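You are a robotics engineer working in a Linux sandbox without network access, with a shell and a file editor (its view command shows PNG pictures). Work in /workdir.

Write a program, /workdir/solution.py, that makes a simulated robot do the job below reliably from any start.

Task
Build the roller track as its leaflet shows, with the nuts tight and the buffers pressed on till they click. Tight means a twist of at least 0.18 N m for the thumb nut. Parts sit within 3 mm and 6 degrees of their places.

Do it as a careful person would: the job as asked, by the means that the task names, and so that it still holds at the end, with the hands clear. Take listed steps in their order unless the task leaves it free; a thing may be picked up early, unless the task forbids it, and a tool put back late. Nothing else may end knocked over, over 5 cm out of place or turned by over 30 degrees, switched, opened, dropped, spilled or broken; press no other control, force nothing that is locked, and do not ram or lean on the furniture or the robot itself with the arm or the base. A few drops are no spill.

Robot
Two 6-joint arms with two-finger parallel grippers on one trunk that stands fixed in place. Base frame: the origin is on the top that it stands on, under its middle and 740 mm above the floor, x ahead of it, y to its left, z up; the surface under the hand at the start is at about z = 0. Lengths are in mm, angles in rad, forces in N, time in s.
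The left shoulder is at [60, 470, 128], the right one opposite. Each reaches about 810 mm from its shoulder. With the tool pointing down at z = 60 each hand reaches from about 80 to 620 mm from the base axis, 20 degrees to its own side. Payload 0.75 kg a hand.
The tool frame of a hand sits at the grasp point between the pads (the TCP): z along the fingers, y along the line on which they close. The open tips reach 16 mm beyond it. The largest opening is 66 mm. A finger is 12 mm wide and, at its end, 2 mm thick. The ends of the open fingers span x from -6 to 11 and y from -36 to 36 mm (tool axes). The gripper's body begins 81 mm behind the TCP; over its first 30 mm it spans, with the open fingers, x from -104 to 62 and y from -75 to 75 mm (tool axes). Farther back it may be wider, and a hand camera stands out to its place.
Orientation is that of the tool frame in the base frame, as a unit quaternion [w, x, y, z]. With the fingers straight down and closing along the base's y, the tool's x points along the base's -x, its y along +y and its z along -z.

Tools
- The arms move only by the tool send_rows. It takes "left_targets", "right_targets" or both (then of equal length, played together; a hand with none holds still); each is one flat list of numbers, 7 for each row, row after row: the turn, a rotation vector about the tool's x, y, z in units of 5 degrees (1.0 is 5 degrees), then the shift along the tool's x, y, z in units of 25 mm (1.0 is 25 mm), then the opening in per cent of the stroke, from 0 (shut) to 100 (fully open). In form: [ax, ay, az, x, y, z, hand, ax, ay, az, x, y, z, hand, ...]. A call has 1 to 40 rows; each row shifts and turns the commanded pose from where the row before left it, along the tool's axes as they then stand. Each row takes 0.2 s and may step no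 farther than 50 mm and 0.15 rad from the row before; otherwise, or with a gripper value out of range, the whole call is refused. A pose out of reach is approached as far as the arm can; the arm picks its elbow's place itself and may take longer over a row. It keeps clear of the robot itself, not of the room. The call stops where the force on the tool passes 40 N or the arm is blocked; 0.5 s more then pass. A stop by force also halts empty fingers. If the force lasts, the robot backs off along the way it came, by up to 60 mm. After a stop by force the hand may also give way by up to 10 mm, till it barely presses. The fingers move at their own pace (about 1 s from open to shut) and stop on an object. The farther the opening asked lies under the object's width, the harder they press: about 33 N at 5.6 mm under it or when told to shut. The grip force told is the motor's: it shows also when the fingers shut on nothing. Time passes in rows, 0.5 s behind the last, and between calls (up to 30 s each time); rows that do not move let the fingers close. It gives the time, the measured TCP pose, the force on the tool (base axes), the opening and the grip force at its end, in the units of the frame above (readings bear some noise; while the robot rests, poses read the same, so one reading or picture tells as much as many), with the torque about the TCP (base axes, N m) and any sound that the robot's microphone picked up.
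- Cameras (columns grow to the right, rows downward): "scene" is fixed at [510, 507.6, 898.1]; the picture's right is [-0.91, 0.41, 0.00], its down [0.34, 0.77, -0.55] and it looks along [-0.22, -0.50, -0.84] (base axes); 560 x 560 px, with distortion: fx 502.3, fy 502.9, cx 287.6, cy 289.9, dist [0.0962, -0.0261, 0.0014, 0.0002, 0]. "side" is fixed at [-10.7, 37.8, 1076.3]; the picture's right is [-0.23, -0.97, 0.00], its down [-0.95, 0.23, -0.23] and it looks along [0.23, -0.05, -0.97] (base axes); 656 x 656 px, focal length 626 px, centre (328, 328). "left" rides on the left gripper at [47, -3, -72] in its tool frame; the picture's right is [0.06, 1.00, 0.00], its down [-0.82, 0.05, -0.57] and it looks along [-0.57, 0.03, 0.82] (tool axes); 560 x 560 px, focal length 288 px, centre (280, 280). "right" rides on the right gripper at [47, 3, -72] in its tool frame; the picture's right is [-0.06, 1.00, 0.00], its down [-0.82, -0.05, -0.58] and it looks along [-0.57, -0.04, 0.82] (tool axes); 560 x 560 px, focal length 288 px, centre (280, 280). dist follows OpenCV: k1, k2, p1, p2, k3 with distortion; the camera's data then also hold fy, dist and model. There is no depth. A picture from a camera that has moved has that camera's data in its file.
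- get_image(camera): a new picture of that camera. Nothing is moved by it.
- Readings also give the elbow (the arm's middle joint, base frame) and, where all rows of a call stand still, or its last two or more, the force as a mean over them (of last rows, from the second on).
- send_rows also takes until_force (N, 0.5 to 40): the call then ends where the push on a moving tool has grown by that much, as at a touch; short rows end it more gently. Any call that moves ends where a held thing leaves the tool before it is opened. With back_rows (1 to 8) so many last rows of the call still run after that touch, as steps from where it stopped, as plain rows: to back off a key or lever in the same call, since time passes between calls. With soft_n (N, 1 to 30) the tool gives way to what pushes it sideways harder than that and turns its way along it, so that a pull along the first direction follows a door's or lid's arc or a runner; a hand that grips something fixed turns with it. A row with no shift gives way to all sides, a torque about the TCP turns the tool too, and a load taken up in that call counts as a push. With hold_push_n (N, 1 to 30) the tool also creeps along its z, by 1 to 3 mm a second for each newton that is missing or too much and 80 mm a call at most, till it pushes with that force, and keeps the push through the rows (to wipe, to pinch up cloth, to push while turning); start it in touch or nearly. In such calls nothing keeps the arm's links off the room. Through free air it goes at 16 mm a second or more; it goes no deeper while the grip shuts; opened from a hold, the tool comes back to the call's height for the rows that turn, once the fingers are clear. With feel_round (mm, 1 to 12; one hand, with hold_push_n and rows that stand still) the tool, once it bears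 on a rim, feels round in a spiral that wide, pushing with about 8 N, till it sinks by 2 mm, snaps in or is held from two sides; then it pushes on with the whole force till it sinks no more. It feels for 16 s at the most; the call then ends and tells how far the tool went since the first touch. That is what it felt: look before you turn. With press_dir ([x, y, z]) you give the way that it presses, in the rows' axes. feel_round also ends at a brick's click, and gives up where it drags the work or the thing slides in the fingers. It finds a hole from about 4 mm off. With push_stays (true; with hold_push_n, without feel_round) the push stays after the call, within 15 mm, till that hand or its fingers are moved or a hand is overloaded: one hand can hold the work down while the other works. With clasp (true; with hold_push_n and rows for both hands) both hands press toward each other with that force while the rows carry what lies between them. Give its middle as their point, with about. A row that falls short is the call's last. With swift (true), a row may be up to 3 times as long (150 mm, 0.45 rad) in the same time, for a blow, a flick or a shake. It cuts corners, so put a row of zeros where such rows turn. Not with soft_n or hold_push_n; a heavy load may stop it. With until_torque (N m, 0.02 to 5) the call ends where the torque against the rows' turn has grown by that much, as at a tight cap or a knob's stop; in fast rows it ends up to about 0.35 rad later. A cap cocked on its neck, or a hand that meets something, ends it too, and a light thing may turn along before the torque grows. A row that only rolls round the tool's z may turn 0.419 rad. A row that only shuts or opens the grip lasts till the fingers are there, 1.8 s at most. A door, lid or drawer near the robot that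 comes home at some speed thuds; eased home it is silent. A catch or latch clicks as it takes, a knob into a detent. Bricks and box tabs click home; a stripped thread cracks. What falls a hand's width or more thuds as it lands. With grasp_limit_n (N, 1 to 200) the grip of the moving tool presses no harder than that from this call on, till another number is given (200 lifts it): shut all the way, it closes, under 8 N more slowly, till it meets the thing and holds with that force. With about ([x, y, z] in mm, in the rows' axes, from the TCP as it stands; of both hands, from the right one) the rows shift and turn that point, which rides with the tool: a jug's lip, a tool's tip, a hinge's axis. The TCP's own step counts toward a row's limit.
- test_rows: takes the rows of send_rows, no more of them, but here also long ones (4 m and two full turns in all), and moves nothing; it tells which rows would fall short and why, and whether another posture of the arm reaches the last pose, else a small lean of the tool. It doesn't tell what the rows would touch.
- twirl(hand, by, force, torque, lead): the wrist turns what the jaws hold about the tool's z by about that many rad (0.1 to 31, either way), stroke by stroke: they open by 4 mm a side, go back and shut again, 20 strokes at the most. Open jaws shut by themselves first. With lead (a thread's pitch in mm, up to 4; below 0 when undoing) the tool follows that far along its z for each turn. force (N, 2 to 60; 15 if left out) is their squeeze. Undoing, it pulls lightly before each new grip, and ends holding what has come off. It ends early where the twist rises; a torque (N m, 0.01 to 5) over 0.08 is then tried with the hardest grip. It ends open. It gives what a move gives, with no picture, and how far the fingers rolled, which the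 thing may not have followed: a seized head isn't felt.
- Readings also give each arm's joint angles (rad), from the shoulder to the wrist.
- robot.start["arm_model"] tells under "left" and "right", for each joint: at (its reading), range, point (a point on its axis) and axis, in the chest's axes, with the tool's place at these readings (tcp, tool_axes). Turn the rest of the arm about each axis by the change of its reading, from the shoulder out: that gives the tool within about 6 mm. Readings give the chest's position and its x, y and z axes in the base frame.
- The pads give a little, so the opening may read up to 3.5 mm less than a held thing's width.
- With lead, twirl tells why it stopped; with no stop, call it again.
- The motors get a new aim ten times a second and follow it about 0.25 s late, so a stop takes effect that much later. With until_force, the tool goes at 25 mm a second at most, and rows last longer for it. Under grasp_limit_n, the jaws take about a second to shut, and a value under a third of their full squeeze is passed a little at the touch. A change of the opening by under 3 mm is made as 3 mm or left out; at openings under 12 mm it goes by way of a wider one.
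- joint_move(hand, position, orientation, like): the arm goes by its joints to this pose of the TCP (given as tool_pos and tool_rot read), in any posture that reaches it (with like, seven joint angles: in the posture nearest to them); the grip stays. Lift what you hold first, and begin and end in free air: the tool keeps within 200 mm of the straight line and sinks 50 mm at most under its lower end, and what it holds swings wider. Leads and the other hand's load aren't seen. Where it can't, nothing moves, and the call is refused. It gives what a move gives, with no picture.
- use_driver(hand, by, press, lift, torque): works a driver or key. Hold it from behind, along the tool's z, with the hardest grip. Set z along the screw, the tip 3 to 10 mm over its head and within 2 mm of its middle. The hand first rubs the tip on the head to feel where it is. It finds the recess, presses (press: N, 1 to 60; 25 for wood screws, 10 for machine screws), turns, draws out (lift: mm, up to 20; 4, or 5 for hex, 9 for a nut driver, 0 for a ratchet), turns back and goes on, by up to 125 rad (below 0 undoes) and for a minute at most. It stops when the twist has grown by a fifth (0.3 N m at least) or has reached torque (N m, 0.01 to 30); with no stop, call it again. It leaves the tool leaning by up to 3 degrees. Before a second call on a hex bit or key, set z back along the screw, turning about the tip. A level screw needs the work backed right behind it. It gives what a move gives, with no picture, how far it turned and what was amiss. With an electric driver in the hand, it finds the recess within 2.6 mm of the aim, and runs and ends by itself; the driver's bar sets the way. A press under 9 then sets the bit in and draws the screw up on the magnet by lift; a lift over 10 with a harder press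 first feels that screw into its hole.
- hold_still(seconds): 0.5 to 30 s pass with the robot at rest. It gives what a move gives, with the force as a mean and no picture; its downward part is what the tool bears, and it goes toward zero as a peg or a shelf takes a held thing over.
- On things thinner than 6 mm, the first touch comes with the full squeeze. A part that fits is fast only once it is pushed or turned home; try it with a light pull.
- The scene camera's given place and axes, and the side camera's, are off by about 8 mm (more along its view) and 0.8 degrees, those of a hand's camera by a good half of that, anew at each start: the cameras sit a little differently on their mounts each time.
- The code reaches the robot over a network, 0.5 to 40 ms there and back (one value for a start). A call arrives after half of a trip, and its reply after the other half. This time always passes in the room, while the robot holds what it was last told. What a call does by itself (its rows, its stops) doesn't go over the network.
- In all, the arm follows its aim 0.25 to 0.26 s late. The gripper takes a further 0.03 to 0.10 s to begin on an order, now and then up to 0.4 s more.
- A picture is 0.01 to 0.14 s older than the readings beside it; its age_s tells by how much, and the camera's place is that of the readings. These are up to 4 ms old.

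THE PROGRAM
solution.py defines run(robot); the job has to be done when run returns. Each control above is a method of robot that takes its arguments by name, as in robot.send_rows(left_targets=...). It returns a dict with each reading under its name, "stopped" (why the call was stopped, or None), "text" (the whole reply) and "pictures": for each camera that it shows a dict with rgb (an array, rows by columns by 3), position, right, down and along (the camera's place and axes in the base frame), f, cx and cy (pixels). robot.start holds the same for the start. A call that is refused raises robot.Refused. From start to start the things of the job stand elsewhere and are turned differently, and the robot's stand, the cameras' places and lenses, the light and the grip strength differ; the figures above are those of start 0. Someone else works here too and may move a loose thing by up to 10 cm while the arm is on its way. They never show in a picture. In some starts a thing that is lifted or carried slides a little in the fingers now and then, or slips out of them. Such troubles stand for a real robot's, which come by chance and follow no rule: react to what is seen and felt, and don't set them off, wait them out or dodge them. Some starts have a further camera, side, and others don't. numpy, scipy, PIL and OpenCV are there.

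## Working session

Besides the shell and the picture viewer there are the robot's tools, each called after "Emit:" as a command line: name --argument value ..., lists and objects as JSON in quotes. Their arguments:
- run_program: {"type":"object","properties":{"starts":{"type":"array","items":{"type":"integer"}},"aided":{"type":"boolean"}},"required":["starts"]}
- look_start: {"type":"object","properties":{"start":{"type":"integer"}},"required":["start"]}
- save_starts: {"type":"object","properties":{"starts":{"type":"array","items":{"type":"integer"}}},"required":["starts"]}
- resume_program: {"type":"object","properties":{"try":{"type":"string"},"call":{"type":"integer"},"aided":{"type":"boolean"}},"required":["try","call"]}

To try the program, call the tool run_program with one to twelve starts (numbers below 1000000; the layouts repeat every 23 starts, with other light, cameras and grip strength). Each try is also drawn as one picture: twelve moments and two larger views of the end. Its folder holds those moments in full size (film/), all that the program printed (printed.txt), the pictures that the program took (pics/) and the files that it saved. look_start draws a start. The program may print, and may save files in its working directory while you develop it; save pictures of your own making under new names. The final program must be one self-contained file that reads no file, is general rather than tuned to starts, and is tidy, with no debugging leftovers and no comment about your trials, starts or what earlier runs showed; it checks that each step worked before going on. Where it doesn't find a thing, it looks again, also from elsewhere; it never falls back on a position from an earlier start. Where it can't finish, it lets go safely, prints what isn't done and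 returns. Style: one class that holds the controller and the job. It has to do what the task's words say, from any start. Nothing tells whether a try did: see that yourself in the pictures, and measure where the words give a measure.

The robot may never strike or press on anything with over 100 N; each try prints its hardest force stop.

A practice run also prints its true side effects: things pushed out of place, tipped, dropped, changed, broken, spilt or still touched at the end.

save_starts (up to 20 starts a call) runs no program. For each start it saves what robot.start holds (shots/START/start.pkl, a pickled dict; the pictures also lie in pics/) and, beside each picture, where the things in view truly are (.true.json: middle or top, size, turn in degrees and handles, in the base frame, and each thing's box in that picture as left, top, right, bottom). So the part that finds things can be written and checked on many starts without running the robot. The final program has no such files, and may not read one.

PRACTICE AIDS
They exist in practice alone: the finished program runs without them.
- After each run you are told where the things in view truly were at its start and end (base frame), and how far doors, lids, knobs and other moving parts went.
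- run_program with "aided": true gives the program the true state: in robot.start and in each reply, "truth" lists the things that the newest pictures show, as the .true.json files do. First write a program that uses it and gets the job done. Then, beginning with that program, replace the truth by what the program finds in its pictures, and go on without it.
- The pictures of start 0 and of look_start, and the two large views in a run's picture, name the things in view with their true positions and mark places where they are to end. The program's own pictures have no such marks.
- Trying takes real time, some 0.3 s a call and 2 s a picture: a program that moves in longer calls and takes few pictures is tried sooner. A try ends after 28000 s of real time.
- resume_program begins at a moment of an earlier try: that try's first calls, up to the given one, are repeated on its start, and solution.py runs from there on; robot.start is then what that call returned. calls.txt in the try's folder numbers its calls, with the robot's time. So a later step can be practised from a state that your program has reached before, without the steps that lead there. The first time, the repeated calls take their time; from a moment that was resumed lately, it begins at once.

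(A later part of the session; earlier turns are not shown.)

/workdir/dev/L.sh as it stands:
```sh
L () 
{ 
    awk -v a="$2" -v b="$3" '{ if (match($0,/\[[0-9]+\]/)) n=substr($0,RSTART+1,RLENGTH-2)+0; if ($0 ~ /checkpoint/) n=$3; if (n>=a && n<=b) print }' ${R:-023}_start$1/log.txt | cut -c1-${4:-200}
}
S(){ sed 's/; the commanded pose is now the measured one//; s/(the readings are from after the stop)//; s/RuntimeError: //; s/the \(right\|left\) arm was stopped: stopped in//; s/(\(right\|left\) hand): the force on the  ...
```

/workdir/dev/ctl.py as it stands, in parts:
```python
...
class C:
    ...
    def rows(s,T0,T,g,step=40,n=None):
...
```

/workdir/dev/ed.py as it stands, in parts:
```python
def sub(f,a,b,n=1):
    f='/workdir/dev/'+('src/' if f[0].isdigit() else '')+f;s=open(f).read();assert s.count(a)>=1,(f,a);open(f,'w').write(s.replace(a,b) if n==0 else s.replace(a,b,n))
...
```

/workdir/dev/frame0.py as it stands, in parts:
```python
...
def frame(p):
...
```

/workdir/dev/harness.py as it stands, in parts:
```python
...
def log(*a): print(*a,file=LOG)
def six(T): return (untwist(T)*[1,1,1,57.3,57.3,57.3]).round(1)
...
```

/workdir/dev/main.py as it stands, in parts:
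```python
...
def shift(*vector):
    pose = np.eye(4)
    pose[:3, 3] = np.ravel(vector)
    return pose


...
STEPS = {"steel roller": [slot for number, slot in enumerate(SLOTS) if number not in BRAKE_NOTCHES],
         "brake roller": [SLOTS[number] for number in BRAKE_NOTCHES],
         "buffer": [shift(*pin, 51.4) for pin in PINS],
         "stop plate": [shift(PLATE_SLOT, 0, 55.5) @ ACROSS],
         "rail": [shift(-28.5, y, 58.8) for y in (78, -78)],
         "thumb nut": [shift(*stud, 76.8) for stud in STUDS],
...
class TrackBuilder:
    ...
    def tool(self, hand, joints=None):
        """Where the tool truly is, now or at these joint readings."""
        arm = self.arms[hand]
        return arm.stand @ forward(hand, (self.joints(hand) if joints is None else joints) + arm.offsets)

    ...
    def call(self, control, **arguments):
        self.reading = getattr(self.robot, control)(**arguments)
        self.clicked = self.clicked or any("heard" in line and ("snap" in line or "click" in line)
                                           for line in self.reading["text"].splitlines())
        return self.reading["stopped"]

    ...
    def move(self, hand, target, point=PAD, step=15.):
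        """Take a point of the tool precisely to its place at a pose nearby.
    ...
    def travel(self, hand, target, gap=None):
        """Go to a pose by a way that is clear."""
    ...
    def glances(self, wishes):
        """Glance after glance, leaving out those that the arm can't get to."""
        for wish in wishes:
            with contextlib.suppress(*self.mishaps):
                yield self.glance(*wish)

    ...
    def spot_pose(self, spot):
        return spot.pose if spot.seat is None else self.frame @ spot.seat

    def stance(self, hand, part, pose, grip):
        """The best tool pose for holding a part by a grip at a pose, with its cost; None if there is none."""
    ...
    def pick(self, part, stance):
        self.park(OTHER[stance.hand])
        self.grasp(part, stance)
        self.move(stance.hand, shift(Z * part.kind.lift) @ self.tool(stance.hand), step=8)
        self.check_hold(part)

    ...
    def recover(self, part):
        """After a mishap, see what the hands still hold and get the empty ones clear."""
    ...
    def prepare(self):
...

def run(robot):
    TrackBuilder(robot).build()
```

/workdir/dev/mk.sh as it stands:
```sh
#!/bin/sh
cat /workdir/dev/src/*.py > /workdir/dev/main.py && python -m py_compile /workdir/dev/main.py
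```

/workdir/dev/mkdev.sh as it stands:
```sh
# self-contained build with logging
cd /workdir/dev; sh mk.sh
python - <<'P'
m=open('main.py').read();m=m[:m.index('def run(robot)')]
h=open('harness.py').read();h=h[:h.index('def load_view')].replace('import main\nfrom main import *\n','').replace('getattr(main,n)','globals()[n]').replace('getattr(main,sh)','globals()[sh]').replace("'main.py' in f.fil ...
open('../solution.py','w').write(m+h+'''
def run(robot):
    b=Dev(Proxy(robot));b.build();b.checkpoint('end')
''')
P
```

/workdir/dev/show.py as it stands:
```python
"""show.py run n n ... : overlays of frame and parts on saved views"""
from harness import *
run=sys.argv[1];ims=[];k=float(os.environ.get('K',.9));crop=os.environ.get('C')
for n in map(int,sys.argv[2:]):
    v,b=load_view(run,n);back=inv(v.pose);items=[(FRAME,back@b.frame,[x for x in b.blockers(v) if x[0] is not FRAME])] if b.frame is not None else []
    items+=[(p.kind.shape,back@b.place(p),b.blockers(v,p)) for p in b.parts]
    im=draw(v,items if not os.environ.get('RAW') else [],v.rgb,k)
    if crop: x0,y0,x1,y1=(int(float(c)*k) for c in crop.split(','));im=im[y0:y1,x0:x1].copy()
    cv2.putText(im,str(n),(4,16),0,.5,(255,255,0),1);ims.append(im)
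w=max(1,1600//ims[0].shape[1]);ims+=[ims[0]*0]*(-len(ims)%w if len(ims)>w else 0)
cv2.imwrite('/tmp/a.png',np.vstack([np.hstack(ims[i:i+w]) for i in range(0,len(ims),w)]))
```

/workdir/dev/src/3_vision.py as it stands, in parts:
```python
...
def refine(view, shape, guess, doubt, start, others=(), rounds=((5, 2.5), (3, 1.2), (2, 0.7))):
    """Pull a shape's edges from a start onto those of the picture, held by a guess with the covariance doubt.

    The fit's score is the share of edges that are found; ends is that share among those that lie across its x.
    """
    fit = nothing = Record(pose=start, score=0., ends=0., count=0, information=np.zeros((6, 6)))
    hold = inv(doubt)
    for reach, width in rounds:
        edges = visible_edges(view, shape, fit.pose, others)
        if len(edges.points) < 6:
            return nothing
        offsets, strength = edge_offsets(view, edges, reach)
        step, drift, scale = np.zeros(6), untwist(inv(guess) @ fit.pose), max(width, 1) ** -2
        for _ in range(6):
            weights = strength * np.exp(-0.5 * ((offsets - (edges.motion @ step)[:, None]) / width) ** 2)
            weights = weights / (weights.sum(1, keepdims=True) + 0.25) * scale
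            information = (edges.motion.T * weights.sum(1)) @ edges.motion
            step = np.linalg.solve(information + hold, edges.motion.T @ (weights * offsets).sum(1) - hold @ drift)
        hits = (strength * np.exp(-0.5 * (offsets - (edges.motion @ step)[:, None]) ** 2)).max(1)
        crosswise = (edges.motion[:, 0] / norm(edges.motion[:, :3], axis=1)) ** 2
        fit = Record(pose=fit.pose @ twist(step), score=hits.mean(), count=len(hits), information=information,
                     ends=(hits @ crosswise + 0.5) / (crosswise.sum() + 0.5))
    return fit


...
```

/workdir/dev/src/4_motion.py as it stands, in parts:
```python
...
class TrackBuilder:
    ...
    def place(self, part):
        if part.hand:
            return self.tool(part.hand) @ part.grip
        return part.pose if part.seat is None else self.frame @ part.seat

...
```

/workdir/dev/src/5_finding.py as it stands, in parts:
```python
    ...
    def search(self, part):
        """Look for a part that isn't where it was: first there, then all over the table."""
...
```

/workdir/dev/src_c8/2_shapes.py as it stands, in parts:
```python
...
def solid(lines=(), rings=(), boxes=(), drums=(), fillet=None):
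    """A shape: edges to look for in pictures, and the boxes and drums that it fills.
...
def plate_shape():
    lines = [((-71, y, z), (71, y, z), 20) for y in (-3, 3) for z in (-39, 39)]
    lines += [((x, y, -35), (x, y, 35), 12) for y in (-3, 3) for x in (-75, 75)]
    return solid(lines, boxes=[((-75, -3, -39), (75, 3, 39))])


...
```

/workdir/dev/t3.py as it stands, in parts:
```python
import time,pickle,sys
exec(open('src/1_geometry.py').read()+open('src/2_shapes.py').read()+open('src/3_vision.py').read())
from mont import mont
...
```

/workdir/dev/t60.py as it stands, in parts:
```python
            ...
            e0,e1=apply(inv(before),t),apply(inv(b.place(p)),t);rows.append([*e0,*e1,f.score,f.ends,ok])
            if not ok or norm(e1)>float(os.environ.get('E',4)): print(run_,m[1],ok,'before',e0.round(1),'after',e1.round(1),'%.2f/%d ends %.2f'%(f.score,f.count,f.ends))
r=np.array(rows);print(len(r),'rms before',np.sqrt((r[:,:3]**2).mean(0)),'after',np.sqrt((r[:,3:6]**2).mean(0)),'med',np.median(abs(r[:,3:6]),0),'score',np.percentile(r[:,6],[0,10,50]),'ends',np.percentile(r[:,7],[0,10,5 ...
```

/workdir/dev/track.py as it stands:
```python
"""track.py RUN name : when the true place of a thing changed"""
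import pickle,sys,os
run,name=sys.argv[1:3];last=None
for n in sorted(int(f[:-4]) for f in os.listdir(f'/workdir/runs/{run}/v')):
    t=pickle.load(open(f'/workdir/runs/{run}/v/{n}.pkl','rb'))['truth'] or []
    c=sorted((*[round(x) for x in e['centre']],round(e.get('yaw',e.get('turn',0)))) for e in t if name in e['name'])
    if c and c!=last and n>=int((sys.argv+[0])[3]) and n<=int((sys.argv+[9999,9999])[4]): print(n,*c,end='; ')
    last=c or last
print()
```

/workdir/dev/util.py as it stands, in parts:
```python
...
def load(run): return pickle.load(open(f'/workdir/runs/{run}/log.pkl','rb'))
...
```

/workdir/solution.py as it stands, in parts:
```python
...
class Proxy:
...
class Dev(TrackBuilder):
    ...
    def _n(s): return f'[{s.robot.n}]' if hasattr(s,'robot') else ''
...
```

```bash
cd /workdir/dev; export OMP_NUM_THREADS=1; python - <<'E'
s=open('t60.py').read()
s=s.replace("if not ok or norm(e1)>float(os.environ.get('E',4)): print(run_,m[1],ok,'before',e0.round(1),'after',e1.round(1),","d=six(inv(before)@b.place(p));rows[-1]+=[*d]\n            if not ok or norm(d)>float(os.environ.get('E',3)): print(run_[1:].replace('_start',' '),m[1],ok,e0.round(),e1.round(),d[3:],")
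s+="print('jump med',np.median(abs(r[:,9:]),0),'90%',np.percentile(abs(r[:,9:]),90,axis=0))\n"
open('t60.py','w').write(s)
from ed import *
sub('2_shapes.py','''    return solid(lines, boxes=[((-75, -3, -39), (75, 3, 39))])
''','''    return solid(lines, boxes=[((-75, -3, -35), (75, 3, 35)), ((-71, -3, -39), (71, 3, 39))],
                 drums=[(1, (x, 0, z), 4, 3, 4) for x in (-71, 71) for z in (-35, 35)])
''')
sub('3_vision.py','(crosswise.sum() + 0.5))','(crosswise.sum() + 1))')
E
sh mk.sh; python t60.py "stop plate" part 026 027 028
```

```text
26 70 369 1 [ 1.  2. -6.] [ 6.  2. -4.] [0.1 0.1 0.1] 0.85/55 ends 0.76
26 80 415 1 [-0. -4. -1.] [ 2. -2.  0.] [ 0.  0. -0.] 0.91/34 ends 0.84
27 109 433 1 [ 3. -0.  0.] [-4. -1. -6.] [ 0.5  0.  -0.1] 0.87/58 ends 0.75
27 109 435 1 [ 3. -1. -6.] [ 0. -1. -1.] [-0.3 -0.1  0.1] 0.88/58 ends 0.76
28 121 433 1 [ 1. -2.  1.] [ 3. -3.  5.] [-0.3  0.4  0.1] 0.81/54 ends 0.75
28 122 338 1 [ 1. -1. -0.] [2. 1. 1.] [-2.6  0.1 -0. ] 0.92/56 ends 0.81
28 122 340 1 [24.  1.  2.] [1. 1. 2.] [ 0.  -0.   0.1] 0.92/53 ends 0.85
28 122 343 1 [24.  0.  2.] [1. 2. 2.] [-2.6  0.  -0. ] 0.87/60 ends 0.81
28 122 347 1 [5. 2. 3.] [-2.  4.  4.] [-1.8  0.2  0.1] 0.85/60 ends 0.62
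28 122 350 1 [5. 4. 3.] [-2.  5.  4.] [-1.6 -0.1 -0.1] 0.87/56 ends 0.67
28 122 354 1 [26.  5.  5.] [1. 5. 2.] [-0.4 -0.3  0.2] 0.85/60 ends 0.77
28 122 357 0 [26.  5.  5.] [26.  5.  5.] [-0.  0. -0.] 0.77/54 ends 0.26
28 122 361 1 [7. 6. 6.] [-2.  7.  4.] [-2.  -0.1  0. ] 0.74/60 ends 0.57
28 122 364 1 [9. 7. 6.] [-5.  8.  6.] [-1.5 -0.4 -0.1] 0.86/56 ends 0.71
28 122 368 1 [29.  8.  7.] [1. 9. 2.] [-0.3 -0.5  0.1] 0.78/55 ends 0.84
28 122 375 1 [29.  8.  7.] [1. 9. 9.] [-0.9  0.2 -0.2] 0.84/60 ends 0.70
28 122 395 1 [ 3.  3. -6.] [-0. -1.  0.] [-0.4  0.3 -0.2] 0.88/84 ends 0.88
28 128 386 1 [-13.   3.  -0.] [-7.  5. -0.] [-2.   0.1  0.2] 0.94/54 ends 0.83
28 128 391 1 [31.  6.  1.] [-12.   6.   2.] [-0.2 -0.2 -0.1] 0.89/64 ends 0.72
28 128 393 0 [31.  6.  1.] [31.  6.  1.] [ 0.  0. -0.] 0.85/47 ends 0.30
28 128 396 1 [-29.   7.   2.] [-10.   8.   4.] [-1.5  0.2 -0.1] 0.93/51 ends 0.84
28 128 398 1 [12.  8.  3.] [-8.  8.  1.] [-0.3 -0.2  0.1] 0.91/60 ends 0.86
28 128 400 0 [12.  8.  3.] [12.  8.  3.] [-0. -0.  0.] 0.89/60 ends 0.45
28 128 404 1 [-7. 10.  4.] [-10.  11.   4.] [-1.1 -0.  -0. ] 0.88/56 ends 0.64
28 128 406 0 [33. 11.  6.] [33. 11.  6.] [ 0.  0. -0.] 0.74/45 ends 0.27
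28 128 408 0 [33. 11.  6.] [33. 11.  6.] [ 0.  0. -0.] 0.84/45 ends 0.37
28 128 412 1 [-7. 12.  6.] [-10.  12.   5.] [-0.3  0.  -0.2] 0.77/56 ends 0.74
28 128 414 1 [-6. 13.  7.] [-15.  14.   7.] [-1.5 -0.1 -0. ] 0.93/56 ends 0.73
28 136 379 1 [ 2.  4. -0.] [-1.  5.  1.] [ 0.  -0.  -0.1] 0.89/47 ends 0.74
92 rms before [10.7   4.71  2.52] after [7.78 4.9  2.36] med [2.59 3.2  0.63] score [0.74 0.81 0.89] ends [0.26 0.64 0.78]
jump med [1.25 0.25 0.5  0.   0.   0.1 ] 90% [8.85 1.3  1.7  1.5  0.2  0.29]
```

```bash
cd /workdir/runs; . ../dev/L.sh; R=028; L 129 605 640 | S | cut -c1-150; cd ../dev; python track.py 028_start129 nut 600 640; grep -n "FINISH" -B6 ../runs/028_start129/log.txt | head -3
```

```text
    [605] roll 0.01 False twist 0.33 lag 0.044 w 24.8 nut z [76.9]
    [605] home True F [-1.6, -1.1, -0.2] h 0.8
    [609] frame 0.79/412 d [-0.1  0.3  0.2  0.1 -0.2 -0.1]
== checkpoint 609 t=962.4 thumb nut
  plan thumb nut at [ 139. -340.    9.] right cost 7.2 tilt 12 via [105.  60.   9.]
    [612] part 0.85/49 True d [ 0.1  0.6  0.3  0.1 -0.  -0. ]
    [613] settle 1x miss [-0.7  0.3 -0.6] rot [-0.1  0.3  0.1] F [0.1, -0.2, 1.4]
    [614] part 0.81/50 True d [-0.1 -0.1  0.   0.  -0.   0. ]
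    [615] settle 1x miss [ 0.2  0.2 -0.2] rot [-0.1 -0.1  0.2] F [1.3, 1.1, 1.8]
  [617] send_rows {} STOPPED stopped in row 5 (right hand): the held thing left the tool []
  !! mishap [617]  row 5 (right hand): the held thing left the tool ['advance:1722', 'pick:
    [623] part 0.62/51 True d [0.  0.1 0.1 0.  0.  0. ]
    [623] part 0.60/48 False d [ 14.7  -3.3 -11.5   2.3   3.8   0.1]
== checkpoint 623 t=988.0 thumb nut
  plan thumb nut at [ 152. -342.    9.] right cost 6.9 tilt 12 via [105.  60.   9.]
    [625] part 0.51/50 False d [-0.9  0.  -0.4  0.  -0.  -0. ]
  !! mishap [625] the thumb nut isn't where it was ['advance:1722', 'pick:1478', 'grasp:1454', 'sense_part:1402']
    [630] part 0.64/51 True d [-0.1 -0.1  0.1  0.  -0.  -0. ]
    [630] part 0.65/51 True d [-0.  -0.2  0.7  0.4 -0.3  0. ]
== checkpoint 630 t=1002.2 thumb nut
  plan thumb nut at [ 152. -342.   10.] right cost 6.9 tilt 12 via [105.  60.   9.]
    [632] part 0.52/50 False d [-0.6  0.3 -0.1  0.  -0.   0. ]
  !! mishap [632] the thumb nut isn't where it was ['advance:1722', 'pick:1478', 'grasp:1454', 'sense_part:1402']
    [638] part 0.59/50 False d [-0.2  0.4  0.  -0.  -0.  -0. ]
    [638] part 0.63/49 True d [-0.5  0.7  1.5  1.5  2.6  0.1]
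== checkpoint 638 t=1018.1 thumb nut
  plan thumb nut at [ 152. -341.   11.] right cost 6.3 tilt 24 via [105. -75.   9.]
    [640] part 0.50/47 False d [ 0.4  0.5  0.3 -0.  -0.  -0. ]
  !! mishap [640] the thumb nut isn't where it was ['advance:1722', 'pick:1478', 'grasp:1454', 'sense_part:1402']
609 (142, -340, 9, -27) (297, -421, 9, -106) (348, -107, 77, 152); 621 (153, -342, 11, -39) (297, -421, 9, -106) (348, -107, 77, 152); 
454-    try: super().mount(name,seat)
455-         ~~~~~~~~~~~~~^^^^^^^^^^^
456-  File "solution.py", line 1751, in mount
```

```bash
cd /workdir/dev; export OMP_NUM_THREADS=1; RAW=1 K=3 C=200,130,370,330 python show.py 028_start129 612 623 625
```

```text
(no output)
```

View /tmp/a.png

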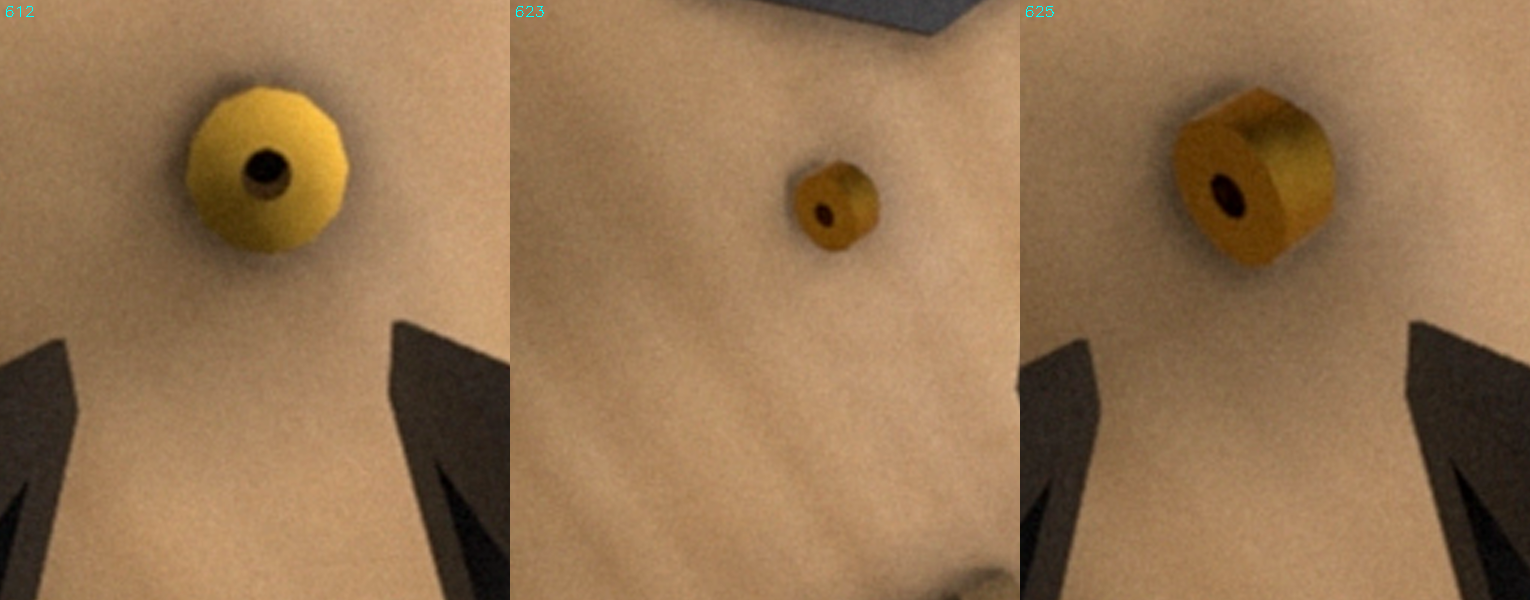

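```bash
cd /workdir/runs; python - <<'E'
import glob,re,pickle,os
for f in sorted(glob.glob('0*/log.txt')):
    L=open(f).read().split('\n');cur=None
    for i,l in enumerate(L):
        m=re.match(r'  plan (.*?) at (\[.*?\])',l)
        if m: cur=m[1],re.sub(r'[ .]+',' ',m[2])
        if 'mishap' in l and ('left the tool' in l or 'slipped out' in l):
            nxt=next((re.sub(r'[ .]+',' ',x[7:x.index(']')+1]) for x in L[i:] if x.startswith('  plan')),None)
            print(f[1:-8].replace('_start',' '),re.search(r'\[(\d+)\]',l)[1],cur,re.findall(r"'(\w+):\d+'",l)[1:4],re.findall(r'row \d+',l),'->',nxt)
E
```

```text
16 7 413 ('buffer', '[ 329 -207 55 ]') ['advance', 'set_in', 'travel'] ['row 13'] -> buffer at [ 316 -213 70 ]
16 7 432 ('buffer', '[ 315 -214 66 ]') ['advance', 'set_in', 'travel'] ['row 11'] -> buffer at [ 303 -217 66 ]
16 7 453 ('buffer', '[ 304 -216 55 ]') ['advance', 'search_frame', 'glance'] ['row 9'] -> None
20 7 804 ('thumb nut', '[208 40 77 ]') ['advance', 'set_in', 'travel'] ['row 6'] -> thumb nut at [ 356 -505 9 ]
20 7 1167 ('thumb nut', '[206 42 93 ]') ['advance', 'set_in', 'sense_held'] [] -> None
21 23 219 ('brake roller', '[192 285 22 ]') ['advance', 'set_in', 'travel'] ['row 7'] -> brake roller at [190 289 27 ]
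21 23 230 ('brake roller', '[190 289 27 ]') ['advance', 'pick', 'move'] ['row 5'] -> brake roller at [190 289 26 ]
21 23 244 ('brake roller', '[190 289 26 ]') ['advance', 'set_in', 'travel'] ['row 11'] -> brake roller at [250 179 14 ]
21 23 431 ('buffer', '[150 -90 12 ]') ['advance', 'set_in', 'sense_held'] [] -> buffer at [ 252 -199 12 ]
21 34 278 ('buffer', '[ 511 -275 12 ]') ['advance', 'set_in', 'settle'] ['row 4'] -> buffer at [363 -97 11 ]
23 56 279 ('buffer', '[ 158 -242 12 ]') ['advance', 'set_in', 'travel'] ['row 9'] -> buffer at [ 97 -174 12 ]
23 57 508 ('rail', '[458 -47 9 ]') ['advance', 'set_in', 'travel'] ['row 6'] -> rail at [424 -34 9 ]
23 62 687 ('thumb nut', '[ 337 -445 9 ]') ['advance', 'set_in', 'travel'] ['row 1'] -> thumb nut at [ 336 -446 9 ]
23 68 718 ('thumb nut', '[154 -44 9 ]') ['advance', 'set_in', 'travel'] ['row 6'] -> thumb nut at [152 -39 9 ]
28 128 128 ('steel roller', '[362 182 22 ]') ['advance', 'pick', 'move'] ['row 5'] -> steel roller at [361 183 22 ]
28 128 279 ('brake roller', '[450 186 22 ]') ['advance', 'set_in', 'travel'] ['row 7'] -> brake roller at [449 189 22 ]
28 128 643 ('thumb nut', '[ 281 -422 9 ]') ['advance', 'set_in', 'travel'] ['row 7'] -> thumb nut at [ 325 -378 9 ]
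28 128 867 ('thumb nut', '[105 -61 9 ]') ['advance', 'set_in', 'travel'] ['row 1'] -> thumb nut at [104 -59 9 ]
28 129 617 ('thumb nut', '[ 139 -340 9 ]') ['advance', 'pick', 'move'] ['row 5'] -> thumb nut at [ 152 -342 9 ]
```

```bash
cd /workdir/dev; export OMP_NUM_THREADS=1; cat > drill.py <<'E'
import random
class Drill(Dev):
    drop=None
    def send(s,hand,aims,gap=None,rest=0,**o):
        aims=list(aims);load=s.arms[hand].load
        if s.drop is not None and load and len(aims)>2:
            if s.drop>len(aims)-2: s.drop=max(0,s.drop-len(aims))
            else:
                k,s.drop=s.drop,None;call=s.call
                def cut(control,**a):
                    r=np.reshape(a[hand+'_targets'],(-1,7));r[k:,6]=(load.kind.width+8)/.66;a[hand+'_targets']=r.ravel().tolist();return call(control,**a)
                s.call=cut
                try: super().send(hand,aims[:k+3])
                finally: del s.call
                super().send(hand,[],0,rest=1);s.dropped=True;log(f'  DROP {s._n()} {load.name} row {k} from',s.place(load)[:3,3].round())
                raise RuntimeError('dropped')
        return super().send(hand,aims,gap,rest,**o)
    def state(s):
        d=super().state();d.pop('call',None);return d
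    def collect(s):
        s.prepare();rnd=random.Random(int(s.frame[0,3]*1000))
        for name in ('thumb nut','flag','stop plate','rail','buffer','brake roller','steel roller'):
            for part,seat in zip([p for p in s.parts if p.name==name],STEPS[name]):
                try:
                    s.drop=rnd.randint(2,15);s.dropped=False
                    plan=s.plan(part,seat);s.pick(part,plan.stance)
                    s.travel(part.hand,shift(Z*part.kind.lift)@s.stance(part.hand,part,s.spot_pose(plan.spot),part.grip).tool)
                    s.drop=0;s.move(part.hand,shift(Z*5)@s.tool(part.hand),step=1)
                except s.mishaps: s.recover(part)
                s.drop=None
                if s.dropped:
                    last=s.place(part)[:2,3]
                    for v in s.glances([(last,0),(last,50)]): log(f'  FALLEN {v.n} {name} {[i for i,p in enumerate(s.parts) if p is part][0]}')
E
cat > mkdrill.sh <<'E'
cd /workdir/dev; sh mkdev.sh
python - "$1" <<'P'
import sys
s=open('../solution.py').read();s=s[:s.index('\ndef run(robot)')]
open('../solution.py','w').write(s+open('drill.py').read()+'''
def run(robot):
    b=Drill(Proxy(robot))
    try: b.%s
    except Exception: log(traceback.format_exc())
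'''%sys.argv[1])
P
E
sh mkdrill.sh "collect()"; python -m py_compile ../solution.py
cat > t61.py <<'E'
import main,sys
from main import *
o=main.locate
def relocate(view,shape,guess,doubt,others,old=main.relocate):
    got=[];main.locate=lambda *a,**k:(got.append(o(*a,**k)),got[-1])[1]
    r=old(view,shape,guess,doubt,others);main.locate=o
    if r is not got[0]: print('   ','far' if r is got[1] else 'slid','near %.2f/%d e%.2f'%(got[0].score,got[0].count,got[0].ends),end=' ')
    return r
main.relocate=relocate
exec(open('t60.py').read())
E
(for n in "steel roller" "brake roller" rail flag buffer; do echo $n; E=3 python t61.py "$n" part 026 027 028; done > /tmp/part.txt 2>&1 &) ; (for n in "stop plate" rail flag "brake roller"; do echo $n; E=3 python t61.py "$n" grip 027 028; done > /tmp/grip.txt 2>&1 &) ; sleep 1
```

```text
(no output)
```

Emit:
run_program --starts '[140,141,146,147,153]' --aided true

```text
start 140: the program ran to its end; ended at 618 s after 355 calls; force stops 0; side effects: none; picture: runs/029_start140/film.png
truly, at the start (base frame, mm): track frame middle [275.0, -65.0, 38.0], turned -84.0 degrees; steel roller middle [341.0, 239.0, 22.0], turned -2.0 degrees; steel roller middle [429.0, 236.0, 22.0], turned -2.0 degrees; brake roller middle [297.0, 241.0, 22.0], turned -2.0 degrees; steel roller middle [517.0, 233.0, 22.0], turned -2.0 degrees; steel roller middle [385.0, 238.0, 22.0], turned -2.0 degrees; brake roller middle [473.0, 234.0, 22.0], turned -2.0 degrees; guide rail middle [428.0, -70.0, 9.0], turned -91.0 degrees; guide rail middle [473.0, -78.0, 9.0], turned -91.0 degrees; stop plate middle [423.0, -337.0, 45.0], turned -89.0 degrees; route flag middle [426.0, -444.0, 66.0], turned -89.0 degrees; rubber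 buffer middle [57.0, -118.0, 11.0], turned 32.0 degrees; thumb nut middle [336.0, -425.0, 9.0], turned 165.0 degrees; thumb nut middle [612.0, -388.0, 9.0], turned -89.0 degrees; rubber buffer middle [267.0, -286.0, 11.0], turned 77.0 degrees; thumb nut middle [525.0, -489.0, 9.0], turned 102.0 degrees
truly, at the end (base frame, mm): track frame middle [275.0, -65.0, 38.0], turned -84.0 degrees; steel roller middle [340.0, 241.0, 26.0], turned -1.0 degrees; steel roller middle [429.0, 240.0, 30.0], turned 1.0 degrees; brake roller middle [297.0, 242.0, 22.0], turned -2.0 degrees; steel roller middle [517.0, 234.0, 22.0], turned -2.0 degrees; steel roller middle [384.0, 239.0, 22.0], turned -2.0 degrees; brake roller middle [472.0, 235.0, 22.0], turned -2.0 degrees; guide rail middle [399.0, -57.0, 9.0], turned -79.0 degrees; guide rail middle [459.0, -112.0, 9.0], turned -75.0 degrees; stop plate middle [422.0, -331.0, 45.0], turned -89.0 degrees; route flag middle [532.0, -442.0, 15.0], turned 143.0 degrees; rubber buffer middle [149.0, -50.0, 11.0], turned 86.0 degrees; thumb nut middle [339.0, -412.0, 9.0], turned 168.0 degrees; thumb nut middle [593.0, -376.0, 13.0], turned -162.0 degrees; rubber buffer middle [228.0, -263.0, 11.0], turned 153.0 degrees; thumb nut middle [522.0, -479.0, 9.0], turned 95.0 degrees

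start 141: the program ran to its end; ended at 635 s after 353 calls; force stops 0; side effects: none; picture: runs/029_start141/film.png
truly, at the start (base frame, mm): track frame middle [292.0, -59.0, 38.0], turned -91.0 degrees; steel roller middle [245.0, 291.0, 22.0], turned -17.0 degrees; steel roller middle [329.0, 266.0, 22.0], turned -17.0 degrees; brake roller middle [203.0, 304.0, 22.0], turned -17.0 degrees; steel roller middle [413.0, 240.0, 22.0], turned -17.0 degrees; steel roller middle [287.0, 279.0, 22.0], turned -17.0 degrees; brake roller middle [371.0, 253.0, 22.0], turned -17.0 degrees; guide rail middle [414.0, -77.0, 9.0], turned -88.0 degrees; guide rail middle [480.0, -64.0, 9.0], turned -95.0 degrees; stop plate middle [469.0, -330.0, 45.0], turned -69.0 degrees; route flag middle [508.0, -430.0, 66.0], turned -69.0 degrees; rubber buffer middle [250.0, -463.0, 11.0], turned -42.0 degrees; thumb nut middle [372.0, -289.0, 9.0], turned -89.0 degrees; thumb nut middle [266.0, -382.0, 9.0], turned -165.0 degrees; rubber buffer middle [122.0, -136.0, 11.0], turned 20.0 degrees; thumb nut middle [164.0, -63.0, 9.0], turned 132.0 degrees
truly, at the end (base frame, mm): track frame middle [292.0, -59.0, 38.0], turned -91.0 degrees; steel roller middle [244.0, 291.0, 22.0], turned -17.0 degrees; steel roller middle [329.0, 267.0, 22.0], turned -17.0 degrees; brake roller middle [201.0, 305.0, 22.0], turned -17.0 degrees; steel roller middle [381.0, 197.0, 36.0], turned -31.0 degrees; steel roller middle [286.0, 279.0, 22.0], turned -17.0 degrees; brake roller middle [370.0, 254.0, 22.0], turned -16.0 degrees; guide rail middle [405.0, -60.0, 45.0], turned -67.0 degrees; guide rail middle [483.0, -65.0, 9.0], turned -91.0 degrees; stop plate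 middle [469.0, -330.0, 45.0], turned -69.0 degrees; route flag middle [507.0, -430.0, 66.0], turned -69.0 degrees; rubber buffer middle [305.0, -417.0, 11.0], turned 166.0 degrees; thumb nut middle [347.0, -378.0, 9.0], turned -87.0 degrees; thumb nut middle [265.0, -382.0, 9.0], turned -164.0 degrees; rubber buffer middle [112.0, -118.0, 11.0], turned 108.0 degrees; thumb nut middle [192.0, -63.0, 9.0], turned 152.0 degrees

start 146: the program ran to its end; ended at 590 s after 354 calls; force stops 0; side effects: none; picture: runs/029_start146/film.png
truly, at the start (base frame, mm): track frame middle [280.0, -93.0, 38.0], turned -90.0 degrees; steel roller middle [235.0, 238.0, 22.0], turned 27.0 degrees; steel roller middle [313.0, 278.0, 22.0], turned 27.0 degrees; brake roller middle [195.0, 218.0, 22.0], turned 27.0 degrees; steel roller middle [391.0, 318.0, 22.0], turned 27.0 degrees; steel roller middle [274.0, 258.0, 22.0], turned 27.0 degrees; brake roller middle [352.0, 298.0, 22.0], turned 27.0 degrees; guide rail middle [410.0, -27.0, 9.0], turned -91.0 degrees; guide rail middle [461.0, -65.0, 9.0], turned -92.0 degrees; stop plate middle [412.0, -426.0, 45.0], turned -99.0 degrees; route flag middle [395.0, -532.0, 66.0], turned -99.0 degrees; rubber buffer middle [188.0, -377.0, 11.0], turned -147.0 degrees; thumb nut middle [97.0, -67.0, 9.0], turned 53.0 degrees; thumb nut middle [157.0, -76.0, 9.0], turned 26.0 degrees; rubber buffer middle [320.0, -339.0, 11.0], turned -127.0 degrees; thumb nut middle [109.0, -135.0, 9.0], turned 117.0 degrees
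truly, at the end (base frame, mm): track frame middle [280.0, -93.0, 38.0], turned -90.0 degrees; steel roller middle [234.0, 239.0, 22.0], turned 27.0 degrees; steel roller middle [313.0, 279.0, 22.0], turned 27.0 degrees; brake roller middle [194.0, 219.0, 22.0], turned 27.0 degrees; steel roller middle [420.0, 292.0, 33.0], turned -147.0 degrees; steel roller middle [428.0, 144.0, 14.0], turned 156.0 degrees; brake roller middle [351.0, 299.0, 22.0], turned 27.0 degrees; guide rail middle [422.0, -32.0, 9.0], turned -97.0 degrees; guide rail middle [458.0, -67.0, 9.0], turned -92.0 degrees; stop plate middle [410.0, -426.0, 45.0], turned -99.0 degrees; route flag middle [393.0, -531.0, 66.0], turned -99.0 degrees; rubber buffer middle [165.0, -382.0, 11.0], turned -152.0 degrees; thumb nut middle [97.0, -69.0, 9.0], turned 52.0 degrees; thumb nut middle [156.0, -87.0, 11.0], turned 34.0 degrees; rubber buffer middle [325.0, -338.0, 11.0], turned -37.0 degrees; thumb nut middle [109.0, -136.0, 9.0], turned 123.0 degrees

start 147: the program ran to its end; ended at 560 s after 354 calls; force stops 0; side effects: none; picture: runs/029_start147/film.png
truly, at the start (base frame, mm): track frame middle [201.0, -43.0, 38.0], turned -73.0 degrees; steel roller middle [336.0, 291.0, 22.0], turned 1.0 degrees; steel roller middle [424.0, 293.0, 22.0], turned 1.0 degrees; brake roller middle [292.0, 290.0, 22.0], turned 1.0 degrees; steel roller middle [512.0, 294.0, 22.0], turned 1.0 degrees; steel roller middle [380.0, 292.0, 22.0], turned 1.0 degrees; brake roller middle [468.0, 293.0, 22.0], turned 1.0 degrees; guide rail middle [371.0, -43.0, 9.0], turned -92.0 degrees; guide rail middle [452.0, -94.0, 9.0], turned -92.0 degrees; stop plate middle [362.0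, -330.0, 45.0], turned -112.0 degrees; route flag middle [321.0, -429.0, 66.0], turned -112.0 degrees; rubber buffer middle [456.0, -347.0, 11.0], turned -70.0 degrees; thumb nut middle [609.0, -324.0, 9.0], turned 94.0 degrees; thumb nut middle [180.0, -340.0, 9.0], turned 103.0 degrees; rubber buffer middle [73.0, -323.0, 11.0], turned 26.0 degrees; thumb nut middle [214.0, -280.0, 9.0], turned -2.0 degrees
truly, at the end (base frame, mm): track frame middle [201.0, -43.0, 38.0], turned -73.0 degrees; steel roller middle [335.0, 291.0, 22.0], turned 1.0 degrees; steel roller middle [423.0, 294.0, 22.0], turned 1.0 degrees; brake roller middle [350.0, 126.0, 14.0], turned 77.0 degrees; steel roller middle [512.0, 295.0, 22.0], turned 1.0 degrees; steel roller middle [378.0, 292.0, 22.0], turned 1.0 degrees; brake roller middle [472.0, 264.0, 30.0], turned -59.0 degrees; guide rail middle [366.0, -49.0, 11.0], turned -81.0 degrees; guide rail middle [399.0, -86.0, 11.0], turned -79.0 degrees; stop plate middle [347.0, -344.0, 45.0], turned -125.0 degrees; route flag middle [283.0, -426.0, 66.0], turned -125.0 degrees; rubber buffer middle [456.0, -347.0, 11.0], turned -70.0 degrees; thumb nut middle [598.0, -321.0, 11.0], turned 92.0 degrees; thumb nut middle [190.0, -322.0, 9.0], turned 123.0 degrees; rubber buffer middle [127.0, -305.0, 11.0], turned 110.0 degrees; thumb nut middle [241.0, -263.0, 13.0], turned -76.0 degrees

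start 153: the program ran to its end; ended at 623 s after 380 calls; force stops 0; side effects: track holder tipped; picture: runs/029_start153/film.png
truly, at the start (base frame, mm): track frame middle [187.0, -130.0, 38.0], turned -81.0 degrees; steel roller middle [186.0, 196.0, 22.0], turned -9.0 degrees; steel roller middle [273.0, 182.0, 22.0], turned -9.0 degrees; brake roller middle [142.0, 203.0, 22.0], turned -9.0 degrees; steel roller middle [359.0, 168.0, 22.0], turned -9.0 degrees; steel roller middle [229.0, 189.0, 22.0], turned -9.0 degrees; brake roller middle [316.0, 175.0, 22.0], turned -9.0 degrees; guide rail middle [408.0, -123.0, 9.0], turned 80.0 degrees; guide rail middle [475.0, -171.0, 9.0], turned -90.0 degrees; stop plate middle [364.0, -468.0, 45.0], turned -89.0 degrees; route flag middle [365.0, -575.0, 66.0], turned -89.0 degrees; rubber buffer middle [182.0, -569.0, 11.0], turned -93.0 degrees; thumb nut middle [206.0, -400.0, 9.0], turned -144.0 degrees; thumb nut middle [547.0, -399.0, 9.0], turned -158.0 degrees; rubber buffer middle [448.0, -490.0, 11.0], turned -99.0 degrees; thumb nut middle [433.0, -386.0, 9.0], turned -138.0 degrees
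truly, at the end (base frame, mm): track frame middle [187.0, -130.0, 38.0], turned -81.0 degrees; steel roller middle [185.0, 198.0, 22.0], turned -9.0 degrees; steel roller middle [273.0, 155.0, 30.0], turned -18.0 degrees; brake roller middle [142.0, 207.0, 30.0], turned -7.0 degrees; steel roller middle [360.0, 169.0, 22.0], turned -9.0 degrees; steel roller middle [231.0, 166.0, 30.0], turned -19.0 degrees; brake roller middle [316.0, 176.0, 22.0], turned -9.0 degrees; guide rail middle [203.0, -81.0, 29.0], turned 92.0 degrees; guide rail middle [474.0, -172.0, 9.0], turned -89.0 degrees; stop plate middle [289.0, -469.0, 24.0], turned -90.0 degrees; route flag middle [412.0, -541.0, 10.0], turned -9.0 degrees; rubber buffer middle [189.0, -578.0, 11.0], turned -93.0 degrees; thumb nut middle [263.0, -414.0, 9.0], turned -60.0 degrees; thumb nut middle [541.0, -417.0, 13.0], turned 156.0 degrees; rubber buffer middle [443.0, -489.0, 11.0], turned 169.0 degrees; thumb nut middle [422.0, -389.0, 11.0], turned -121.0 degrees
```

```bash
cat /tmp/part.txt | cut -c1-170 | tr -s ' '; echo; cat /tmp/grip.txt | grep -v "^2" | cut -c1-170 | tr -s ' '
```

```text
steel roller
Traceback (most recent call last):
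 File "<string>", line 23, in <module>
 File "/workdir/dev/main.py", line 1400, in sense_part
 fit = self.fit_part(view, part.name, self.place(part), [2, 2, 1, tilt, tilt, swing], part)
 File "<string>", line 22, in <lambda>
 File "/workdir/dev/harness.py", line 54, in fit_part
 f=super().fit_part(view,name,pose,sigmas,without)
 File "/workdir/dev/main.py", line 1121, in fit_part
 fit = (relocate if without else locate)(view, kind.shape, inv(view.pose) @ pose,
 File "/workdir/dev/t61.py", line 6, in relocate
 r=old(view,shape,guess,doubt,others);main.locate=o
 File "/workdir/dev/main.py", line 647, in relocate
 near, far = locate(view, shape, guess, doubt, others), locate(view, shape, guess, 16 * doubt, others, 2500)
 ~~~~~~^^^^^^^^^^^^^^^^^^^^^^^^^^^^^^^^^^^
 File "/workdir/dev/t61.py", line 5, in <lambda>
 got=[];main.locate=lambda *a,**k:(got.append(o(*a,**k)),got[-1])[1]
 ~^^^^^^^^
 File "/workdir/dev/harness.py", line 54, in fit_part
 f=super().fit_part(view,name,pose,sigmas,without)
 File "/workdir/dev/main.py", line 1118, in fit_part
 kind, others = KINDS[name], self.blockers(view, without)
 ~~~~~^^^^^^
TypeError: unhashable type: 'types.SimpleNamespace'

During handling of the above exception, another exception occurred:

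Traceback (most recent call last):
 File "/workdir/dev/t61.py", line 10, in <module>
 exec(open('t60.py').read())
 ~~~~^^^^^^^^^^^^^^^^^^^^^^^
 File "<string>", line 24, in <module>
IndexError: list index out of range
brake roller
Traceback (most recent call last):
 File "<string>", line 23, in <module>
 File "/workdir/dev/main.py", line 1400, in sense_part
 fit = self.fit_part(view, part.name, self.place(part), [2, 2, 1, tilt, tilt, swing], part)
 File "<string>", line 22, in <lambda>
 File "/workdir/dev/harness.py", line 54, in fit_part
 f=super().fit_part(view,name,pose,sigmas,without)
 File "/workdir/dev/main.py", line 1121, in fit_part
 fit = (relocate if without else locate)(view, kind.shape, inv(view.pose) @ pose,
 File "/workdir/dev/t61.py", line 6, in relocate
 r=old(view,shape,guess,doubt,others);main.locate=o
 File "/workdir/dev/main.py", line 647, in relocate
 near, far = locate(view, shape, guess, doubt, others), locate(view, shape, guess, 16 * doubt, others, 2500)
 ~~~~~~^^^^^^^^^^^^^^^^^^^^^^^^^^^^^^^^^^^
 File "/workdir/dev/t61.py", line 5, in <lambda>
 got=[];main.locate=lambda *a,**k:(got.append(o(*a,**k)),got[-1])[1]
 ~^^^^^^^^
 File "/workdir/dev/harness.py", line 54, in fit_part
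 f=super().fit_part(view,name,pose,sigmas,without)
 File "/workdir/dev/main.py", line 1118, in fit_part
 kind, others = KINDS[name], self.blockers(view, without)
 ~~~~~^^^^^^
TypeError: unhashable type: 'types.SimpleNamespace'

During handling of the above exception, another exception occurred:

Traceback (most recent call last):
 File "/workdir/dev/t61.py", line 10, in <module>
 exec(open('t60.py').read())
 ~~~~^^^^^^^^^^^^^^^^^^^^^^^
 File "<string>", line 24, in <module>
IndexError: list index out of range
rail
Traceback (most recent call last):
 File "<string>", line 23, in <module>
 File "/workdir/dev/main.py", line 1400, in sense_part
 fit = self.fit_part(view, part.name, self.place(part), [2, 2, 1, tilt, tilt, swing], part)
 File "<string>", line 22, in <lambda>
 File "/workdir/dev/harness.py", line 54, in fit_part
 f=super().fit_part(view,name,pose,sigmas,without)
 File "/workdir/dev/main.py", line 1121, in fit_part
 fit = (relocate if without else locate)(view, kind.shape, inv(view.pose) @ pose,
 File "/workdir/dev/t61.py", line 6, in relocate
 r=old(view,shape,guess,doubt,others);main.locate=o
 File "/workdir/dev/main.py", line 647, in relocate
 near, far = locate(view, shape, guess, doubt, others), locate(view, shape, guess, 16 * doubt, others, 2500)
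 ~~~~~~^^^^^^^^^^^^^^^^^^^^^^^^^^^^^^^^^^^
 File "/workdir/dev/t61.py", line 5, in <lambda>
 got=[];main.locate=lambda *a,**k:(got.append(o(*a,**k)),got[-1])[1]
 ~^^^^^^^^
 File "/workdir/dev/harness.py", line 54, in fit_part
 f=super().fit_part(view,name,pose,sigmas,without)
 File "/workdir/dev/main.py", line 1118, in fit_part
 kind, others = KINDS[name], self.blockers(view, without)
 ~~~~~^^^^^^
TypeError: unhashable type: 'types.SimpleNamespace'

During handling of the above exception, another exception occurred:

Traceback (most recent call last):
 File "/workdir/dev/t61.py", line 10, in <module>
 exec(open('t60.py').read())
 ~~~~^^^^^^^^^^^^^^^^^^^^^^^
 File "<string>", line 24, in <module>
IndexError: list index out of range
flag
Traceback (most recent call last):
 File "<string>", line 23, in <module>
 File "/workdir/dev/main.py", line 1400, in sense_part
 fit = self.fit_part(view, part.name, self.place(part), [2, 2, 1, tilt, tilt, swing], part)
 File "<string>", line 22, in <lambda>
 File "/workdir/dev/harness.py", line 54, in fit_part
 f=super().fit_part(view,name,pose,sigmas,without)
 File "/workdir/dev/main.py", line 1121, in fit_part
 fit = (relocate if without else locate)(view, kind.shape, inv(view.pose) @ pose,
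 File "/workdir/dev/t61.py", line 6, in relocate
 r=old(view,shape,guess,doubt,others);main.locate=o
 File "/workdir/dev/main.py", line 647, in relocate
 near, far = locate(view, shape, guess, doubt, others), locate(view, shape, guess, 16 * doubt, others, 2500)
 ~~~~~~^^^^^^^^^^^^^^^^^^^^^^^^^^^^^^^^^^^
 File "/workdir/dev/t61.py", line 5, in <lambda>
 got=[];main.locate=lambda *a,**k:(got.append(o(*a,**k)),got[-1])[1]
 ~^^^^^^^^
 File "/workdir/dev/harness.py", line 54, in fit_part
 f=super().fit_part(view,name,pose,sigmas,without)
 File "/workdir/dev/main.py", line 1118, in fit_part
 kind, others = KINDS[name], self.blockers(view, without)
 ~~~~~^^^^^^
TypeError: unhashable type: 'types.SimpleNamespace'

During handling of the above exception, another exception occurred:

Traceback (most recent call last):
 File "/workdir/dev/t61.py", line 10, in <module>
 exec(open('t60.py').read())
 ~~~~^^^^^^^^^^^^^^^^^^^^^^^
 File "<string>", line 24, in <module>
IndexError: list index out of range
buffer
Traceback (most recent call last):
 File "<string>", line 23, in <module>
 File "/workdir/dev/main.py", line 1400, in sense_part
 fit = self.fit_part(view, part.name, self.place(part), [2, 2, 1, tilt, tilt, swing], part)
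 File "<string>", line 22, in <lambda>
 File "/workdir/dev/harness.py", line 54, in fit_part
 f=super().fit_part(view,name,pose,sigmas,without)
 File "/workdir/dev/main.py", line 1121, in fit_part
 fit = (relocate if without else locate)(view, kind.shape, inv(view.pose) @ pose,
 File "/workdir/dev/t61.py", line 6, in relocate
 r=old(view,shape,guess,doubt,others);main.locate=o
 File "/workdir/dev/main.py", line 647, in relocate
 near, far = locate(view, shape, guess, doubt, others), locate(view, shape, guess, 16 * doubt, others, 2500)
 ~~~~~~^^^^^^^^^^^^^^^^^^^^^^^^^^^^^^^^^^^
 File "/workdir/dev/t61.py", line 5, in <lambda>
 got=[];main.locate=lambda *a,**k:(got.append(o(*a,**k)),got[-1])[1]
 ~^^^^^^^^
 File "/workdir/dev/harness.py", line 54, in fit_part
 f=super().fit_part(view,name,pose,sigmas,without)
 File "/workdir/dev/main.py", line 1118, in fit_part
 kind, others = KINDS[name], self.blockers(view, without)
 ~~~~~^^^^^^
TypeError: unhashable type: 'types.SimpleNamespace'

During handling of the above exception, another exception occurred:

Traceback (most recent call last):
 File "/workdir/dev/t61.py", line 10, in <module>
 exec(open('t60.py').read())
 ~~~~^^^^^^^^^^^^^^^^^^^^^^^
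 File "<string>", line 24, in <module>
IndexError: list index out of range

stop plate
 far near 0.85/59 e0.72 slid near 0.64/58 e0.35 28 122 385 1 [29. -0. 7.] [0. 0. 2.] [ 0.4 -2.1 0.1] 0.85/62 ends 0.72
 slid near 0.85/62 e0.85 28 122 389 1 [-2. -0. -0.] [-2. 1. 1.] [-2.5 -0.5 -0.1] 0.92/70 ends 0.85
 slid near 0.88/61 e0.74 28 129 405 1 [2. 0. 2.] [-5. 0. 1.] [-0.3 4.1 -0.4] 0.93/61 ends 0.71
 slid near 0.90/59 e0.73 28 129 408 1 [3. 0. 0.] [-4. -0. 0.] [0.3 4.2 0. ] 0.95/61 ends 0.71
51 rms before [5.44 2.5 1.36] after [3.79 2.54 0.91] med [3.57 1.1 0.67] score [0.83 0.87 0.92] ends [0.58 0.64 0.71]
jump med [0.3 0.1 0.5 0. 0.4 0.1] 90% [0.9 0.2 1.2 0.4 1.2 0.2]
rail
134 rms before [2.25 3.46 0.79] after [2.26 3.46 0.49] med [1.23 2.67 0.31] score [0.88 0.91 0.94] ends [0.65 0.77 0.81]
jump med [0.1 0. 0.1 0. 0.1 0. ] 90% [0.4 0.1 0.5 0. 0.5 0.2]
flag
 far near 0.70/47 e0.78 27 100 861 1 [ 1. -6. 0.] [ 4. -6. -1.] [-0.1 2.9 -1.2] 0.79/56 ends 0.78
41 rms before [2.62 3.58 1.43] after [2.83 3.62 1.22] med [1.23 3.12 1.04] score [0.71 0.78 0.89] ends [0.52 0.58 0.74]
jump med [0.3 0.1 0.6 0. 0.5 0. ] 90% [1.1 0.2 1.4 0.2 0.9 0.1]
brake roller
 slid near 0.84/56 e0.53 153 rms before [3.04 2.16 0.67] after [3.03 2.16 0.41] med [2.35 0.94 0.26] score [0.82 0.88 0.93] ends [0.59 0.71 0.75]
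jump med [0.1 0. 0. 0. 0.1 0. ] 90% [0.5 0. 0.5 0. 0.3 0.1]
```

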